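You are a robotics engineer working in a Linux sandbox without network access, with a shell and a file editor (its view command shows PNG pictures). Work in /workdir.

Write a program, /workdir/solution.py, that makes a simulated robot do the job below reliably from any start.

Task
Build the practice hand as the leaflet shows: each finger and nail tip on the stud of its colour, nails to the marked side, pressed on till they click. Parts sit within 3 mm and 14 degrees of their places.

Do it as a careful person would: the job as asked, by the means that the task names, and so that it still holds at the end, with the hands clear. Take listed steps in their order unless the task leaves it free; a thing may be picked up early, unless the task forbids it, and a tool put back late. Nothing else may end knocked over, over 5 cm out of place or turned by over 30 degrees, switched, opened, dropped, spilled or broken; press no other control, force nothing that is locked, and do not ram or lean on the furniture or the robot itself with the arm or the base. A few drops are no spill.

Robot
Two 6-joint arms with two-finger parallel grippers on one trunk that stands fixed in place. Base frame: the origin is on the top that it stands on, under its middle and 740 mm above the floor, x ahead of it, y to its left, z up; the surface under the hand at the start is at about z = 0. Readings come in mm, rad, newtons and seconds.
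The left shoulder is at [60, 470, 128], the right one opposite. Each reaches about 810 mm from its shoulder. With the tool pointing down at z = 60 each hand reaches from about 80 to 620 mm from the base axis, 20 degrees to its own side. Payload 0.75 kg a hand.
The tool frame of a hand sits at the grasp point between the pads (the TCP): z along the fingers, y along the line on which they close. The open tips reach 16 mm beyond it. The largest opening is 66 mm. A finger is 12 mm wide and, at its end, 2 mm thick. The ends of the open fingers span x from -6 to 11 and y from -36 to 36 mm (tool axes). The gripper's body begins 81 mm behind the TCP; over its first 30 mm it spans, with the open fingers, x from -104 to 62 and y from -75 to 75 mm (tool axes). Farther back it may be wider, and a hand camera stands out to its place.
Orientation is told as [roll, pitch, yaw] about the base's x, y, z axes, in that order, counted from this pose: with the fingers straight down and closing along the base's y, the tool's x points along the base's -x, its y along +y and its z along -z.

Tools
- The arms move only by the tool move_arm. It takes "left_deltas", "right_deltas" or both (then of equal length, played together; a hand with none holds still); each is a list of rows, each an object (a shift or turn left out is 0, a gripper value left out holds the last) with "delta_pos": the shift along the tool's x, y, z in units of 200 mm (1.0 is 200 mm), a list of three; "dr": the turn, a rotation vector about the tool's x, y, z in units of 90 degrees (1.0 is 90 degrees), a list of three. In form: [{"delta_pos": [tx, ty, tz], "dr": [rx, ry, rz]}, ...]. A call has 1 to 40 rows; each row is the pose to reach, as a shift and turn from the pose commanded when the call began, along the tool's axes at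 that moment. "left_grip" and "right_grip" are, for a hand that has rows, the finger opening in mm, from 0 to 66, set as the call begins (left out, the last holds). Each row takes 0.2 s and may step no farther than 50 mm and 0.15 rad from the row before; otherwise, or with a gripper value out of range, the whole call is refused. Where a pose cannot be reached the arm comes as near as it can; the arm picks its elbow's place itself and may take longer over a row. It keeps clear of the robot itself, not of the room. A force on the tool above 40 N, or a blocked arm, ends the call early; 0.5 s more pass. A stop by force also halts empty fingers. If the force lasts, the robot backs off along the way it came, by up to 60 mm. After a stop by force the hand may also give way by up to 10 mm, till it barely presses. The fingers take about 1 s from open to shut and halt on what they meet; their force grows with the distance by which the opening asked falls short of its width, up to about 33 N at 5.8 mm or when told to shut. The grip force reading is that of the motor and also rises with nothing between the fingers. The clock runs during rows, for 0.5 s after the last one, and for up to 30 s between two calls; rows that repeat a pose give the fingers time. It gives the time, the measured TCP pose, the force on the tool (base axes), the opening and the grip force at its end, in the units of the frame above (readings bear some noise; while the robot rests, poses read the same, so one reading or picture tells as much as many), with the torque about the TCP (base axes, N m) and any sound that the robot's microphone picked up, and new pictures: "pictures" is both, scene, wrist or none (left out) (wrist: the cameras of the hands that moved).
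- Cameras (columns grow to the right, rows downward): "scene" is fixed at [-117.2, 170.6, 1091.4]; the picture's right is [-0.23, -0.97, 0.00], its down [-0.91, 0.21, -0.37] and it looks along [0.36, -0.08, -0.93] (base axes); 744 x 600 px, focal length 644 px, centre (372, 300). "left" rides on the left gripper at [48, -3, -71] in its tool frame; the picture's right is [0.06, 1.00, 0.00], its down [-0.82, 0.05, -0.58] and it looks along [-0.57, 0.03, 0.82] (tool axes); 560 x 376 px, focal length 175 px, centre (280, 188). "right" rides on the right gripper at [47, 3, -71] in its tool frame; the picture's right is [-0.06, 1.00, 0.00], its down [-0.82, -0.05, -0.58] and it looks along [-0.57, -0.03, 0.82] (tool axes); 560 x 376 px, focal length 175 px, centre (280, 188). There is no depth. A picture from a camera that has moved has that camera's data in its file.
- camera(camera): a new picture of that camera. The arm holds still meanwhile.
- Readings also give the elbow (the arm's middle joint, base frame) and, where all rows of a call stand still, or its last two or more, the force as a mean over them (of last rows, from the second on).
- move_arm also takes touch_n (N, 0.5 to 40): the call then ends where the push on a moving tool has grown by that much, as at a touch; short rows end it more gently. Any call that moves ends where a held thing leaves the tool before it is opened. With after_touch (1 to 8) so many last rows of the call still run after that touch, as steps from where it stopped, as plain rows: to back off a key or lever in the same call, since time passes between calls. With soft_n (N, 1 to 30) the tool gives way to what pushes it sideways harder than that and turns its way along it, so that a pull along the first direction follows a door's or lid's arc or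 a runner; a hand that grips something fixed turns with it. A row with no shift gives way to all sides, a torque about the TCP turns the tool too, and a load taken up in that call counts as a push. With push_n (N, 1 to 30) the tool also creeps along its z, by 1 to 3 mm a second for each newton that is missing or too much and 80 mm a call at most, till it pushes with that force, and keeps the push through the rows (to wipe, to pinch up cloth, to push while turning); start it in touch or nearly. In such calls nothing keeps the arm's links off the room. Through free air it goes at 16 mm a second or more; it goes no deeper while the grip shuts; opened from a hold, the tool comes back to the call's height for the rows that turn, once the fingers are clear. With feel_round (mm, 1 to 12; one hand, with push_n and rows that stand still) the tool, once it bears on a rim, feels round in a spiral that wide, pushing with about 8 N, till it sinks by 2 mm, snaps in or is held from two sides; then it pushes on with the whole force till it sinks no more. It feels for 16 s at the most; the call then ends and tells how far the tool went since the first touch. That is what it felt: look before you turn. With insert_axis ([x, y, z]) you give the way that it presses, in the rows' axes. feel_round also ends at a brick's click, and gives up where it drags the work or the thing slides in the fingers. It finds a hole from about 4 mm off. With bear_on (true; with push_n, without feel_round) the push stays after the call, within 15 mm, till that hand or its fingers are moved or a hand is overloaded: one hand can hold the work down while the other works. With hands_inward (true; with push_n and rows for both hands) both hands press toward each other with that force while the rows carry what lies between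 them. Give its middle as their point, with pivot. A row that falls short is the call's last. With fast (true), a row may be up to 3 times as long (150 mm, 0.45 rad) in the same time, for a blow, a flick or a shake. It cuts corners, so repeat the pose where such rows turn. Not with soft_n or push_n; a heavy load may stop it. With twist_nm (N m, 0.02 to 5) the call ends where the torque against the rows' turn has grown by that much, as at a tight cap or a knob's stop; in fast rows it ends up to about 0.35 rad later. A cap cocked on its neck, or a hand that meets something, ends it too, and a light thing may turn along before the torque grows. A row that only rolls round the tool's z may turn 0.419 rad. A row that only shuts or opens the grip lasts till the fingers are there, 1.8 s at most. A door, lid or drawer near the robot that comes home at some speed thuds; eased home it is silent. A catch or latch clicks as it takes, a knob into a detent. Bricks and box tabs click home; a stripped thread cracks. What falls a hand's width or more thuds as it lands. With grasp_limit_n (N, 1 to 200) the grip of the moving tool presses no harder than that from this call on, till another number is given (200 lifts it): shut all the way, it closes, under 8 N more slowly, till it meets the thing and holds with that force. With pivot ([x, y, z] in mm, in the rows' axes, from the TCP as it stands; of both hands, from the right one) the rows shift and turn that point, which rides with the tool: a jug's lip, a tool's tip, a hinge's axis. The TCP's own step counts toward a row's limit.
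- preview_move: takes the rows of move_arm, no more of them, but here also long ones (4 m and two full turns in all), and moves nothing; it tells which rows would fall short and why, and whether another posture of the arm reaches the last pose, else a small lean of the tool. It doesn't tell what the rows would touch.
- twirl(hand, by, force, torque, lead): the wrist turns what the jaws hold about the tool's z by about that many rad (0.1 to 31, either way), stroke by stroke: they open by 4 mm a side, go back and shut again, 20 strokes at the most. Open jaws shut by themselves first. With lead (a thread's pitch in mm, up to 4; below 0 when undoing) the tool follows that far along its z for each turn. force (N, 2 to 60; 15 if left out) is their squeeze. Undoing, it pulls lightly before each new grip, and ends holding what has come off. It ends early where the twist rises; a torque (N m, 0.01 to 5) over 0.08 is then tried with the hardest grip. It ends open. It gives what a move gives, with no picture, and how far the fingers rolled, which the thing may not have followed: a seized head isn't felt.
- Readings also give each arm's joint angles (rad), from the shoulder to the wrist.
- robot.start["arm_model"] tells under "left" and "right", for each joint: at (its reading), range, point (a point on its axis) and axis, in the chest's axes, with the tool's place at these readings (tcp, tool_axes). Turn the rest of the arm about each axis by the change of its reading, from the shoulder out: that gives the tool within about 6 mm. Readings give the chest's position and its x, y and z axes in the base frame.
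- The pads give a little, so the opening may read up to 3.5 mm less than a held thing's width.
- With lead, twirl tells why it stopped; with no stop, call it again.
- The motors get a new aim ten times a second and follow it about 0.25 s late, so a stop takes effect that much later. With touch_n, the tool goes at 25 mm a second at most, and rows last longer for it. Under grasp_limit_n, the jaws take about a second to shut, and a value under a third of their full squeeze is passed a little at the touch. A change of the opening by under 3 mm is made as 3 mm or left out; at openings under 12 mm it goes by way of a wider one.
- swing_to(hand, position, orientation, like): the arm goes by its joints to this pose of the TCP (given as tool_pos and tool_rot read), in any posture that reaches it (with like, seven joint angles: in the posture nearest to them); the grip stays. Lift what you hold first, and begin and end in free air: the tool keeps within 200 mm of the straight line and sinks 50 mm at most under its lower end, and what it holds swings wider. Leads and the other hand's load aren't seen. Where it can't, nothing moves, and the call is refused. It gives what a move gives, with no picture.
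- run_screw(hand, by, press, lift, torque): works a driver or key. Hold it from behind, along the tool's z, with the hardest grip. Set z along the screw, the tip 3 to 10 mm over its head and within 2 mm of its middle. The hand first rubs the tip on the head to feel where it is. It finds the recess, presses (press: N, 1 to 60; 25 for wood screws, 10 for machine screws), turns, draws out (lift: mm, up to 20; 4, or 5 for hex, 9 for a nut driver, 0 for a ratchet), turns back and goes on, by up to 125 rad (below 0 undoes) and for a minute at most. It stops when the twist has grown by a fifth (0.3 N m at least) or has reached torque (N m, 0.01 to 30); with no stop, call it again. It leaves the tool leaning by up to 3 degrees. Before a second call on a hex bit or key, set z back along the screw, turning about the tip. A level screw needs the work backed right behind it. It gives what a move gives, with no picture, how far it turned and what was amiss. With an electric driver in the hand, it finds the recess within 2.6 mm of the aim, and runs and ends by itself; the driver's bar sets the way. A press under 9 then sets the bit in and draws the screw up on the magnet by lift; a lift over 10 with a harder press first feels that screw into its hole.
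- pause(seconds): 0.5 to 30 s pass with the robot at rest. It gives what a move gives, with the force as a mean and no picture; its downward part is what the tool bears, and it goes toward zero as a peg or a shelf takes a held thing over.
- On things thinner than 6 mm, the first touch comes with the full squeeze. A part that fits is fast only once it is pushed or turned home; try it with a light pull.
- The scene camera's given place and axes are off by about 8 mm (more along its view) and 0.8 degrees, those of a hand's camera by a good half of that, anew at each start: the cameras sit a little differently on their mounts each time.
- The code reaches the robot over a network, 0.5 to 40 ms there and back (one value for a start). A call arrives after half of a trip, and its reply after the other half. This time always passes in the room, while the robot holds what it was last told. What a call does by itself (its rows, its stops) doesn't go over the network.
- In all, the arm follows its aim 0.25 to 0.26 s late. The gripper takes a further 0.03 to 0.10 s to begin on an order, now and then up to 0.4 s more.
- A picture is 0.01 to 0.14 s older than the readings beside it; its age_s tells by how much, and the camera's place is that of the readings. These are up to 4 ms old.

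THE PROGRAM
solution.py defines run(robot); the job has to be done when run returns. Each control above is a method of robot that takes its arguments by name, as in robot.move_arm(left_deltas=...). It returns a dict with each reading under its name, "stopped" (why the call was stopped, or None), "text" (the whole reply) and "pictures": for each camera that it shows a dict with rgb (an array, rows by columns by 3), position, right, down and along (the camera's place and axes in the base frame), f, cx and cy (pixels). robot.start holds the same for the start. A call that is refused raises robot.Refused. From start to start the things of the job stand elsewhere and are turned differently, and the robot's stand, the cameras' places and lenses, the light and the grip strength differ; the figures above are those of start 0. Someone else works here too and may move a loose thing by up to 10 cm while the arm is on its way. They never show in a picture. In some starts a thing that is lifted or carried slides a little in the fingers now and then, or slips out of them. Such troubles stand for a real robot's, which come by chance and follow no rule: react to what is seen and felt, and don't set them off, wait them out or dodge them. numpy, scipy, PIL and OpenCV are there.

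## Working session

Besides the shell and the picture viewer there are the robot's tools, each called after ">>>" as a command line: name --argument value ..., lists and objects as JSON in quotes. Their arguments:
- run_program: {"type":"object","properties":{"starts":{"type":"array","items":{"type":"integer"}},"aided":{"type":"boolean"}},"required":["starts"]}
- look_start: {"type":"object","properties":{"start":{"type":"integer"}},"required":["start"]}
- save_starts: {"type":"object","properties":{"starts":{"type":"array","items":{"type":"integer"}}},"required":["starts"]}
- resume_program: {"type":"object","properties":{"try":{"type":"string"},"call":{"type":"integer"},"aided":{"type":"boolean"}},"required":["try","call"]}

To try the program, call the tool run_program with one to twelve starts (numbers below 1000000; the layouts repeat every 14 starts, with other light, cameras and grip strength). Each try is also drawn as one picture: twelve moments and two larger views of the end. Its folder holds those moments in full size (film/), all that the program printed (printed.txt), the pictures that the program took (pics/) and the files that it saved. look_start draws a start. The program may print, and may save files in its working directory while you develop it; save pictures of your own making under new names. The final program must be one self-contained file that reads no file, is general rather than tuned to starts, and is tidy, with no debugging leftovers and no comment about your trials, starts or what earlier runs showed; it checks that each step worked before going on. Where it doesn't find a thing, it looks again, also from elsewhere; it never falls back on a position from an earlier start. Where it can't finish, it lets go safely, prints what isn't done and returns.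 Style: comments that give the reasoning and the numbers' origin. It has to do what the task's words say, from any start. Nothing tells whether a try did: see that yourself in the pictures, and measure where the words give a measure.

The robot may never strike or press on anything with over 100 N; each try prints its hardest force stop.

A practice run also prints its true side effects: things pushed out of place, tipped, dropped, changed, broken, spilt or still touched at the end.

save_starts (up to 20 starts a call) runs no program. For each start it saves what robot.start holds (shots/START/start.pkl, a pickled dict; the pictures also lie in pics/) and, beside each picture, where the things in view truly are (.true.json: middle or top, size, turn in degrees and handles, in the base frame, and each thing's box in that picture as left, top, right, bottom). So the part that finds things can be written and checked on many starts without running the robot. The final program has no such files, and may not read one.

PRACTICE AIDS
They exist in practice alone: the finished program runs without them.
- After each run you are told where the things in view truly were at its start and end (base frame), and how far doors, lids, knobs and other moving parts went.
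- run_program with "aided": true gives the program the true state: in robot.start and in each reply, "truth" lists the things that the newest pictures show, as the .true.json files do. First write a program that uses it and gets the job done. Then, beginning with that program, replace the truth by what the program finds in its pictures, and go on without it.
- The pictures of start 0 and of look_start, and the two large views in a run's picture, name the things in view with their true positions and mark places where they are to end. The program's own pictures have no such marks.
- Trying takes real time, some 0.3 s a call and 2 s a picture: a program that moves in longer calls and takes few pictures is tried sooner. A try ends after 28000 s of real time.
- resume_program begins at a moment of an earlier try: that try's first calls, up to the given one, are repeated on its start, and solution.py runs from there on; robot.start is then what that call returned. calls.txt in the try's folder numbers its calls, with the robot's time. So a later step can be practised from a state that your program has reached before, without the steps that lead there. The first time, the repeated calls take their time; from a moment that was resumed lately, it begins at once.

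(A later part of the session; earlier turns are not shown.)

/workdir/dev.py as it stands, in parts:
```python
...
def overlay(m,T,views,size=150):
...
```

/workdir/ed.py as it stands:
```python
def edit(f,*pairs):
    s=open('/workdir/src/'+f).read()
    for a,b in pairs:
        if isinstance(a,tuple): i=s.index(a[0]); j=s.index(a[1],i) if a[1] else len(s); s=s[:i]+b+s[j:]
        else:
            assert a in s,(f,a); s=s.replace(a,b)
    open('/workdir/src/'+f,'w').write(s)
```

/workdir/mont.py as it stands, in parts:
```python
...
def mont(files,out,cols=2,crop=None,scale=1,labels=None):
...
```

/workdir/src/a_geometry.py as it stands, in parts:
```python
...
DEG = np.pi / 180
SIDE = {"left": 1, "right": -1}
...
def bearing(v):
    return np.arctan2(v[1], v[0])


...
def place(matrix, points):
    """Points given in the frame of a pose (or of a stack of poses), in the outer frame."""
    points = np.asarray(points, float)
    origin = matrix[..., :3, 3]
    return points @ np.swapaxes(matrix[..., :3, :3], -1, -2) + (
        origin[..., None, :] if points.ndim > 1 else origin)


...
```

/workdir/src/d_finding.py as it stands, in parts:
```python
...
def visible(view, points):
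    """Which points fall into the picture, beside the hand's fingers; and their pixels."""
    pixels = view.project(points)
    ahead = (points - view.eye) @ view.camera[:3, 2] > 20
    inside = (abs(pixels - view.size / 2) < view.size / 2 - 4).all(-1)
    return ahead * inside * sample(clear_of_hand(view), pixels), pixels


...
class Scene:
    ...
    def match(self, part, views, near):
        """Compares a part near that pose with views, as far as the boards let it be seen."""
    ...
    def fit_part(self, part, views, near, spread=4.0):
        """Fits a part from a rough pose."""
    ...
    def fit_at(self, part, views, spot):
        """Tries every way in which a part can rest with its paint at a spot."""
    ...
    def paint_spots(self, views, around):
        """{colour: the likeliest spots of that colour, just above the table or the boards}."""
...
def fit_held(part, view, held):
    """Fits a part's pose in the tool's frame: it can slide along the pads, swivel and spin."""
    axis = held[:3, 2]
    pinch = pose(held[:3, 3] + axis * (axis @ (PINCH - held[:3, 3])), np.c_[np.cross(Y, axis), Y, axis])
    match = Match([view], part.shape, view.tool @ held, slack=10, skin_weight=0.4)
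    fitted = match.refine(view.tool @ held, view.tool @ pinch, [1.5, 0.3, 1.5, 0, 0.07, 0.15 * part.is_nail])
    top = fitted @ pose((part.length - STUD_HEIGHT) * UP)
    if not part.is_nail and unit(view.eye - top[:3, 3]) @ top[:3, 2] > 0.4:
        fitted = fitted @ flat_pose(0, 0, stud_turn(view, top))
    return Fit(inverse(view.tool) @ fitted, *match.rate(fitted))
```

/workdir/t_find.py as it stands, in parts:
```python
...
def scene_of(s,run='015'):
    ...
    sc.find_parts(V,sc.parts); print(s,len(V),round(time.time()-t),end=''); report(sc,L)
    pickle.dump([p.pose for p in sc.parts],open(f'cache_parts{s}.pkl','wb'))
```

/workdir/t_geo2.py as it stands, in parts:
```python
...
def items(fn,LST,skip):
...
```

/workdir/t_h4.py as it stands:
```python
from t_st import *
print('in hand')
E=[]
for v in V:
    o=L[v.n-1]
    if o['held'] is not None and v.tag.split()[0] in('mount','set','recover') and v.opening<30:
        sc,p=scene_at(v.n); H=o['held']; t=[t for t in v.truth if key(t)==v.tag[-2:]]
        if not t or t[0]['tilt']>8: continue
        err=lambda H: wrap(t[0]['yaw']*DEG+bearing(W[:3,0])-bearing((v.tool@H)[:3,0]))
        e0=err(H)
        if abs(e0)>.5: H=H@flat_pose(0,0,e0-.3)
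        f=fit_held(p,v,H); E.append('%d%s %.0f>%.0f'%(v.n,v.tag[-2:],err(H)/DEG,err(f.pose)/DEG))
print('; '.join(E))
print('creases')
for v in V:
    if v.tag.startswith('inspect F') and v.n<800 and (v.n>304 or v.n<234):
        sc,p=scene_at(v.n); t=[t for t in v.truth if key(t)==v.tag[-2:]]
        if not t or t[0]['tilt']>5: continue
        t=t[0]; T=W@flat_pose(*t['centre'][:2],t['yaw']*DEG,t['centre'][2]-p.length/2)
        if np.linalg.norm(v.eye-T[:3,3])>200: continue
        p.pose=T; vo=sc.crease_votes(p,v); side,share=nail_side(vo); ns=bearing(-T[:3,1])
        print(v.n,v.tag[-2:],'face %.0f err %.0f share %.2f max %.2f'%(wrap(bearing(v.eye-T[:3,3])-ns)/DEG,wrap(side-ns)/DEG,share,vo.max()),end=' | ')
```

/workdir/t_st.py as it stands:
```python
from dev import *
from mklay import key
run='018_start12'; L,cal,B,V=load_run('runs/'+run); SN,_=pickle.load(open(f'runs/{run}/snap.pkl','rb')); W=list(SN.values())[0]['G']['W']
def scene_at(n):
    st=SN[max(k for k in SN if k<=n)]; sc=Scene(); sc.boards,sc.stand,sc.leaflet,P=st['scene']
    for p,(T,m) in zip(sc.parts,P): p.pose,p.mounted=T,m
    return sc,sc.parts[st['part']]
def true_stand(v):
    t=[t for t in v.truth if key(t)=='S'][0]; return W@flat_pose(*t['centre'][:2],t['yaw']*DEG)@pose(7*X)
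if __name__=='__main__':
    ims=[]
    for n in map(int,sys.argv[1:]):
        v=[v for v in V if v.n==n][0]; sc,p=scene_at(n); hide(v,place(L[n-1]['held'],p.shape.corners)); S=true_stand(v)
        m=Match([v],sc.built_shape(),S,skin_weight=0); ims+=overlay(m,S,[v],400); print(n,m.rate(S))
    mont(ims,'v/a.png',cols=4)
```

View /workdir/v/a.png

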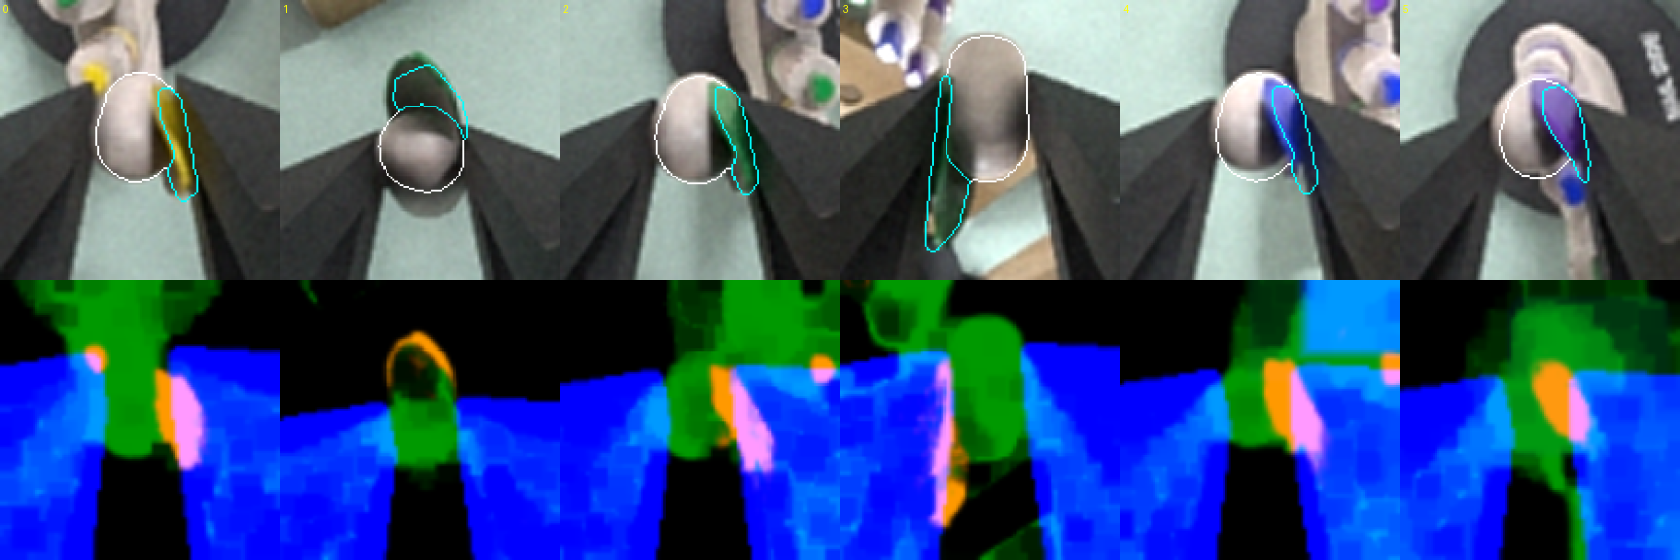

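```bash
cd /workdir; python3 - <<'E'
from ed import edit
edit('d_finding.py',
("""slack=10, skin_weight=0.4)
""","""slack=10, skin_weight=0.4)
    match.windows[0].known[..., 0] = 1  # the camera looks in between the jaws, which hide none of the paint
"""))
E
export OMP_NUM_THREADS=1 OPENBLAS_NUM_THREADS=1; python3 t_h4.py | sed -n 2p | tr ';' '\n' | grep N | tr '\n' ';'; echo; cat t_find.py | head -30; head -c 1500 /tmp/bash_jobs.1000/cdec0d39123c/stdout >/dev/null; grep -E '^(8|9|11) [0-9]+ F' /tmp/bash_jobs.1000/cdec0d39123c/stdout
cat > t_map.py <<'E'
from t_find import *
ims=[]
for s in map(int,sys.argv[1:]):
    sc,cal,V=scene_of(s); S=0.9
    im=np.full((int(520*S),int(1100*S),3),255,np.uint8); px=lambda p: tuple(np.int32([(550-p[1])*S,(420-p[0])*S]))
    poly=lambda P,c,f=False: (cv2.fillConvexPoly(im,cv2.convexHull(np.array([px(p) for p in P])),c) if f else cv2.polylines(im,[np.array([px(p) for p in P])],True,c,1))
    for b in sc.boards.values(): poly(place(b,[[120,85,0],[-120,85,0],[-120,-85,0],[120,-85,0]]),(230,200,150),True)
    for c,r in (((0,0),48),((60,470),108),((60,-470),108),((60,470),60),((60,-470),60),(sc.stand[:2,3],62)): cv2.circle(im,px(c),int(r*S),(0,0,0),1)
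    poly(place(sc.leaflet,[[0,210,0],[0,-210,0]]),(0,0,0))
    for p,T in zip(sc.parts,pickle.load(open(f'cache_parts{s}.pkl','rb'))):
        if T is None: continue
        col=dict(red=(255,0,0),yellow=(200,180,0),green=(0,150,0),blue=(0,0,255),purple=(150,0,200))[p.colour]
        for c,vals,_ in p.shape.pieces: poly(place(T,c),col if vals[0] else (120,120,120),True)
        cv2.putText(im,('N' if p.is_nail else 'F')+p.colour[0],px(place(T,p.middle)+[12,-12,0]),0,.4,(0,0,0),1)
    ims.append(im[:,40:-40])
mont(ims,'v/a.png',cols=2,labels=sys.argv[1:])
E
python3 t_map.py 0 2 3 5 9 12
```

```text
 817Ny -7>-7; 819Ny -7>-10; 871Ng -2>-1; 895Ng -2>-7; 899Ng -9>-12; 925Ng -2>-8; 929Ng -5>-8; 959Ng 0>-3; 961Ng 0>-3; 963Ng -1>0; 990Ng 1>-7; 994Ng -4>-9; 1028Nb 1>-12; 1030Nb -6>-11; 1055Nb 3>-13; 1085Nb 5>-9; 1087Nb -4>-8; 1112Nb 4>-6; 1114Nb -3>-6; 1138Nb 2>-7; 1140Nb -2>-8; 1198Np -4>-7; 1226Np -3>-8; 1228Np -5>-7; 1253Np 3>-9; 1255Np -3>-9; 1257Np -5>-5; 1286Np 4>-8; 1288Np -1>-7; 1290Np 1>-3; 1314Np 4>-3; 1317Np -2>-6;
from dev import *
from mklay import key
LAY=pickle.load(open('layouts.pkl','rb'))
LAY[8]['BL']=dict(centre=[65.,253,10],yaw=-90.)
def truth_frame(B,L,p):
    k='left' if p[1]>0 else 'right'; T=L['BL' if p[1]>0 else 'BR']
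    a=(T['yaw']+90)*DEG; b=bearing(B[k][:3,0]); a+=np.round((b-a)/np.pi)*np.pi
    return B[k]@inverse(flat_pose(*T['centre'][:2],a))
def report(sc,L):
    out=[]
    for p in sc.parts:
        k=('N' if p.is_nail else 'F')+p.colour[0]; t=L[k]
        if p.pose is None: out.append(k+' MISSING'); continue
        W=truth_frame(sc.boards,L,t['centre']); c=place(W,t['centre']); e=place(p.pose,p.middle)-c; tilt=np.degrees(np.arccos(p.pose[2,2]))
        ye=wrap(bearing(p.pose[:3,0])-t['yaw']*DEG-bearing(W[:3,0]))/DEG if t['tilt']<10 and p.is_nail else 0
        bad=np.linalg.norm(e)>3 or abs(tilt-t['tilt'])>8 or abs(ye)>15
        out.append('%s %.2f%s'%(k,p.score,' !! e%s tilt %.0f/%d yaw %.0f'%(e.round(0),tilt,t['tilt'],ye) if bad else ''))
    print('  ','; '.join(out))
def scene_of(s,run='015'):
    L,cal,B,V=load_run(f'runs/{run}_start{s}'); V=V[:24]; f=f'cache_sc{run}_{s}.pkl'
    try: c,B,lf,S=pickle.load(open(f,'rb'))
    except OSError:
        B=calibrate(cal,V); sc=Scene(); lf=find_leaflet(V); S=sc.find_stand(V); c={h:(c.scaled,c.table_chroma) for h,c in cal.items()}; pickle.dump((c,B,lf,S),open(f,'wb'))
    for h in cal: cal[h].set(c[h][0]); cal[h].table_chroma=c[h][1]
    for v in V: v.update()
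    sc=Scene(); sc.boards,sc.leaflet,sc.stand=B,lf,S
    return sc,cal,V
if __name__=='__main__':
  for s in map(int,sys.argv[1:]):
    sc,cal,V=scene_of(s); L=LAY[s%14]; t=time.time()
8 197 Fr D; Fy D; Fg; Fb; Fp up 10.4 l lay 2.0 l end 1.0 l; Nr carry r lean10 h16 o14 roll0 True; Ny; Ng; Nb lay 10.1 r; Np lay 12.5 r
9 106 Fr D; Fy D; Fg D; Fb D; Fp end 12.7 l; Nr lay 13.5 r; Ny; Ng up 8.1 r lay 2.9 r end 1.0 r; Nb end 7.1 r; Np
11 120 Fr up 2.6 l; Fy end 8.4 l; Fg lay 5.0 l end 8.6 l; Fb end 6.4 l; Fp up 5.4 l; Nr D; Ny up 4.0 r; Nb lay 13.0 r; Np up 2.3 r
```

View /workdir/v/a.png

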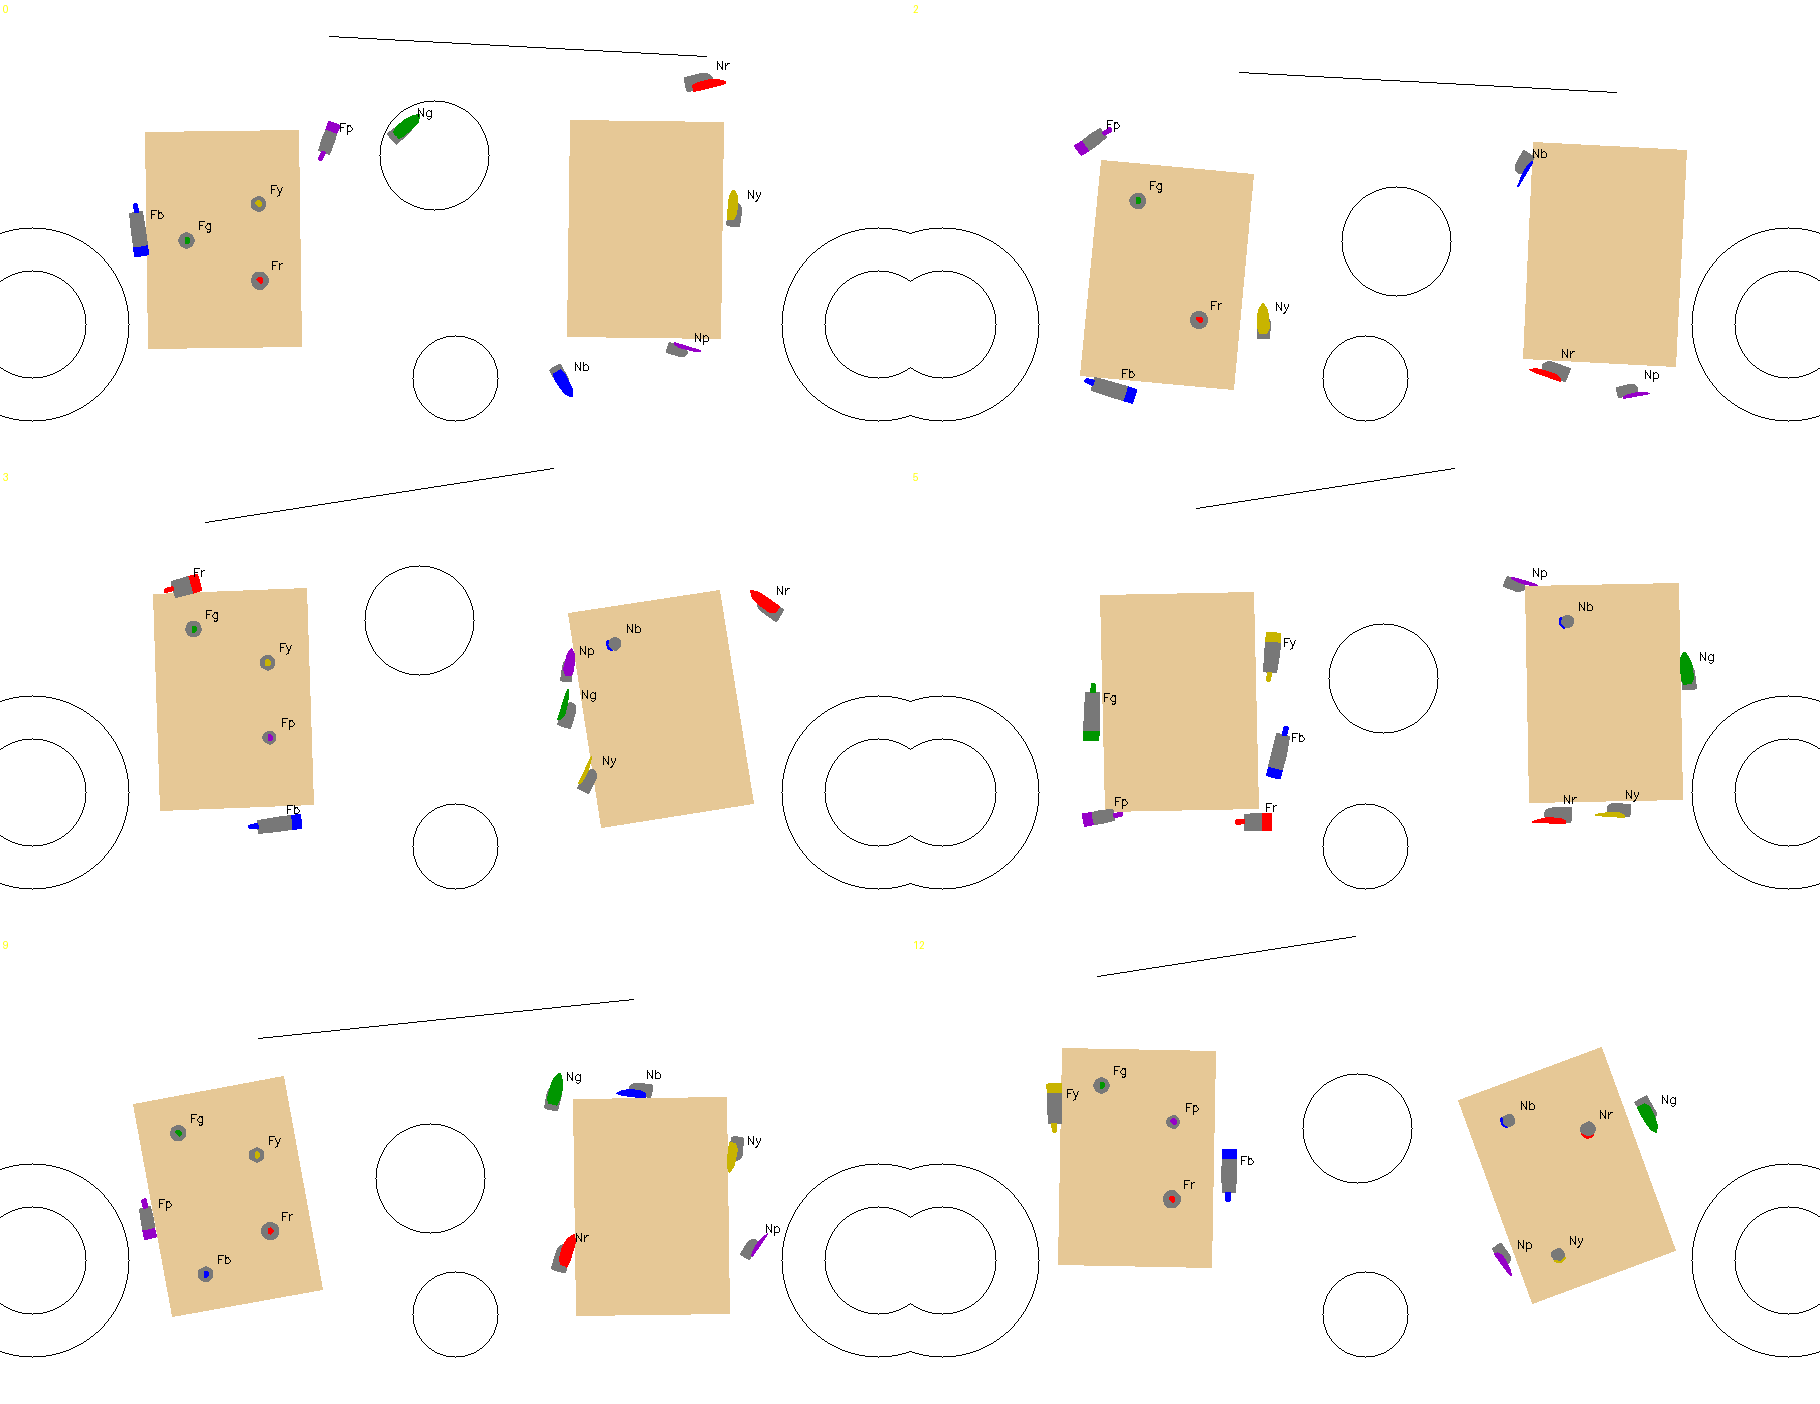

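```bash
cd /workdir
export OMP_NUM_THREADS=1 OPENBLAS_NUM_THREADS=1; python3 - <<'E'
import pickle,numpy as np
L=pickle.load(open('layouts.pkl','rb'))
for s in range(14):
    o=[]
    for k,t in L[s].items():
        if k and k[0] in 'FN' and len(k)==2:
            c=np.array(t['centre']); d=np.hypot(c[0]-60,abs(c[1])-470); m=np.hypot(*c[:2])
            if d<150 or m<125 or c[0]<-10 or (t['tilt']>10 and t['tilt']<80) or (t['tilt']>80 and c[2]>12): o.append('%s %s tilt%d base%d mast%d'%(k,c.astype(int).tolist(),t['tilt'],d,m))
    print(s,len([k for k in L[s] if k and k[0] in 'FN']),'; '.join(o))
E
python3 t_map.py 1 8 11 13
```

```text
0 10 Nb [0, -118, 8] tilt87 base357 mast118
1 10 
2 10 Np [-20, -296, 6] tilt99 base191 mast296; Fb [-14, 283, 8] tilt90 base201 mast283; Fy [51, 112, 8] tilt90 base358 mast123
3 10 
4 10 Fb [25, 288, 16] tilt72 base185 mast289; Fy [136, 351, 8] tilt89 base141 mast376
5 10 
6 10 Nb [60, -101, 8] tilt87 base369 mast117
7 10 
8 10 Fb [55, 352, 8] tilt90 base118 mast356; Fg [126, 349, 9] tilt90 base137 mast371
9 10 Np [72, -330, 7] tilt90 base140 mast337; Fp [108, 342, 8] tilt89 base136 mast358
10 10 Fp [68, 341, 7] tilt90 base129 mast347; Fy [203, 328, 28] tilt90 base201 mast385
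11 10 Fp [125, 354, 16] tilt64 base132 mast375
12 10 
13 10 
```

View /workdir/v/a.png

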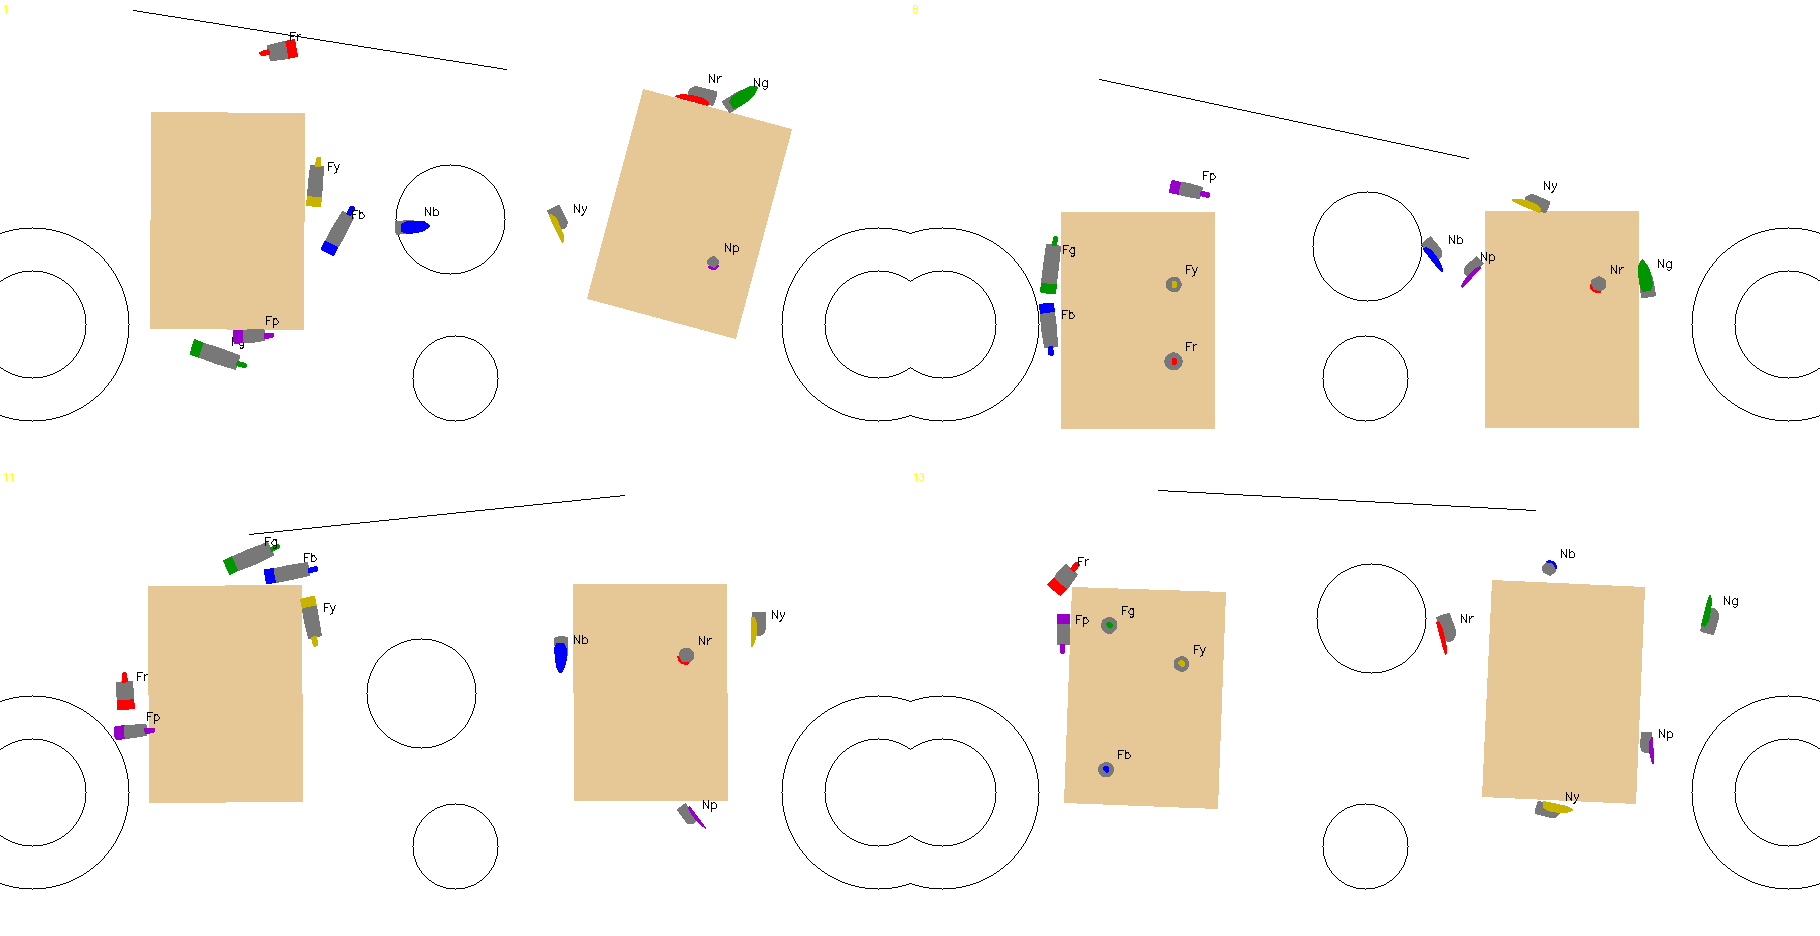

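```bash
cd /workdir; cat > t_i.py <<'E'
from t_st import *
ims=[]
for n in map(int,sys.argv[1:]):
    sc,p=scene_at(n); k0=max(k for k in SN if k<=n); vs=[v for v in V if k0<v.n<=n][:2]; prior=p.pose; mid=place(p.pose,p.middle)
    spots=sc.paint_spots(vs,mid)[p.colour]; print(n,p.name,'prior',mid,'spots',spots.round(),[v.eye.round() for v in vs],[visible(v,mid+16*np.array([X,-X,Y,-Y]))[0] for v in vs])
    f=sc.fit_part(p,vs,prior); print(' prior fit',f.area,f.score,place(f.pose,p.middle))
    for s in spots:
        g=sc.fit_at(p,vs,s); print(' at',s.round(),g.area,g.score,None if g.pose is None else place(g.pose,p.middle))
    ims+=overlay(sc.match(p,vs,f.pose),f.pose,vs,300)
mont(ims,'v/a.png',cols=6)
E
export OMP_NUM_THREADS=1 OPENBLAS_NUM_THREADS=1; python3 t_i.py 667 1007 303
```

```text
667 blue finger prior [ 34. 142.  49.] spots [[ 33. 141.  32.]
 [-27. 120.  12.]
 [ 66.  99.  12.]
 [  6. 174.  32.]] [array([118., 172., 123.]), array([-24., 210., 122.])] [array([1., 1., 1., 1.], dtype=float32), array([1., 1., 1., 1.], dtype=float32)]
 prior fit -135.59237896007667 -0.34117457 [ 32.43 139.96  48.75]
 at [ 33. 141.  32.] 0.0 -1.0 None
 at [-27. 120.  12.] 0.0 -1.0 None
 at [66. 99. 12.] 0.0 -1.0 None
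 at [  6. 174.  32.] 0.0 -1.0 None
1007 blue nail tip prior [ 214.81 -159.93   33.55] spots [[ 213. -153.   32.]
 [ 186. -153.   32.]
 [ 231.  -99.   12.]
 [ 252. -159.   32.]] [array([ 305., -163.,  107.]), array([ 181., -243.,  107.])] [array([1., 1., 1., 1.], dtype=float32), array([1., 1., 1., 1.], dtype=float32)]
 prior fit 151.42393171120267 0.6670325 [ 215.61 -159.97   33.61]
 at [ 213. -153.   32.] 153.004072517601 0.6651492 [ 215.95 -159.8    33.55]
 at [ 186. -153.   32.] 188.2227834770334 0.81751096 [ 189.86 -157.68   21.82]
 at [231. -99.  12.] 0.0 -1.0 None
 at [ 252. -159.   32.] 0.0 -1.0 None
303 red finger prior [88. 88. 20.] spots [[213. 138.  12.]
 [183. 141.  12.]
 [150. 147.  12.]] [array([ 44., 164.,  94.]), array([174., 102.,  95.])] [array([1., 1., 1., 1.], dtype=float32), array([1., 1., 1., 1.], dtype=float32)]
 prior fit -378.6959964749475 -0.98278636 [88.62 90.47 20.09]
 at [213. 138.  12.] 0.0 -1.0 None
 at [183. 141.  12.] 0.0 -1.0 None
 at [150. 147.  12.] 0.0 -1.0 None
```

View /workdir/v/a.png

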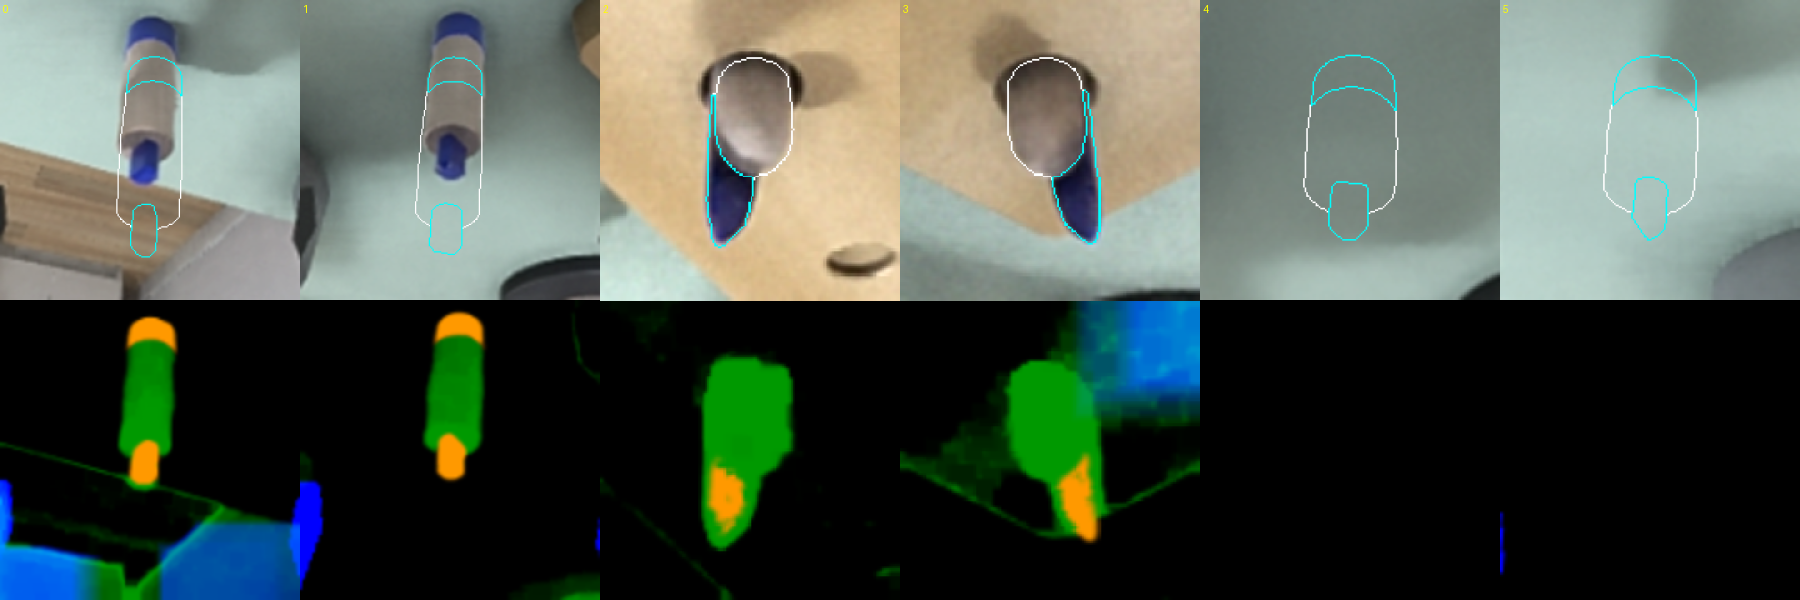

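```bash
cd /workdir; cat > t_b.py <<'E'
from t_st import *
last=None
for n,st in SN.items():
    b=st['scene'][0]; s=[(b[h][:2,3].round(0).tolist(),round(bearing(b[h][:3,0])/DEG)) for h in SIDE]
    if s!=last: print(n,s)
    last=s
E
export OMP_NUM_THREADS=1 OPENBLAS_NUM_THREADS=1; python3 t_b.py | head -40
```

```text
54 [([174.0, 253.0], -1), ([154.0, -224.0], 20)]
72 [([174.0, 254.0], -1), ([172.0, -214.0], 21)]
126 [([173.0, 254.0], -1), ([172.0, -214.0], 21)]
195 [([173.0, 253.0], 0), ([172.0, -214.0], 14)]
298 [([174.0, 253.0], -1), ([154.0, -224.0], 20)]
305 [([174.0, 254.0], -1), ([153.0, -227.0], 19)]
333 [([174.0, 254.0], -1), ([154.0, -230.0], 21)]
356 [([173.0, 253.0], -2), ([154.0, -231.0], 23)]
382 [([174.0, 251.0], -1), ([154.0, -231.0], 23)]
414 [([174.0, 253.0], -2), ([154.0, -231.0], 23)]
465 [([174.0, 253.0], -1), ([154.0, -231.0], 23)]
522 [([175.0, 253.0], -1), ([154.0, -231.0], 23)]
590 [([174.0, 253.0], -1), ([154.0, -231.0], 23)]
640 [([173.0, 253.0], -1), ([154.0, -231.0], 23)]
662 [([84.0, 225.0], 17), ([160.0, -225.0], 20)]
669 [([-46.0, 228.0], 90), ([157.0, -226.0], 19)]
746 [([173.0, 254.0], -1), ([154.0, -224.0], 20)]
778 [([174.0, 253.0], -2), ([172.0, -216.0], 22)]
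814 [([174.0, 253.0], -2), ([154.0, -224.0], 20)]
893 [([174.0, 253.0], -2), ([153.0, -224.0], 20)]
921 [([176.0, 262.0], -2), ([157.0, -224.0], 20)]
956 [([178.0, 261.0], -3), ([157.0, -224.0], 21)]
988 [([176.0, 262.0], -3), ([156.0, -224.0], 20)]
1012 [([175.0, 255.0], -1), ([154.0, -225.0], 20)]
1053 [([175.0, 255.0], -1), ([154.0, -224.0], 20)]
1177 [([175.0, 259.0], -1), ([154.0, -225.0], 20)]
1206 [([175.0, 259.0], -1), ([154.0, -225.0], 21)]
1223 [([175.0, 255.0], 1), ([154.0, -225.0], 21)]
1251 [([175.0, 258.0], 0), ([154.0, -225.0], 21)]
1284 [([177.0, 257.0], -3), ([154.0, -225.0], 21)]
```

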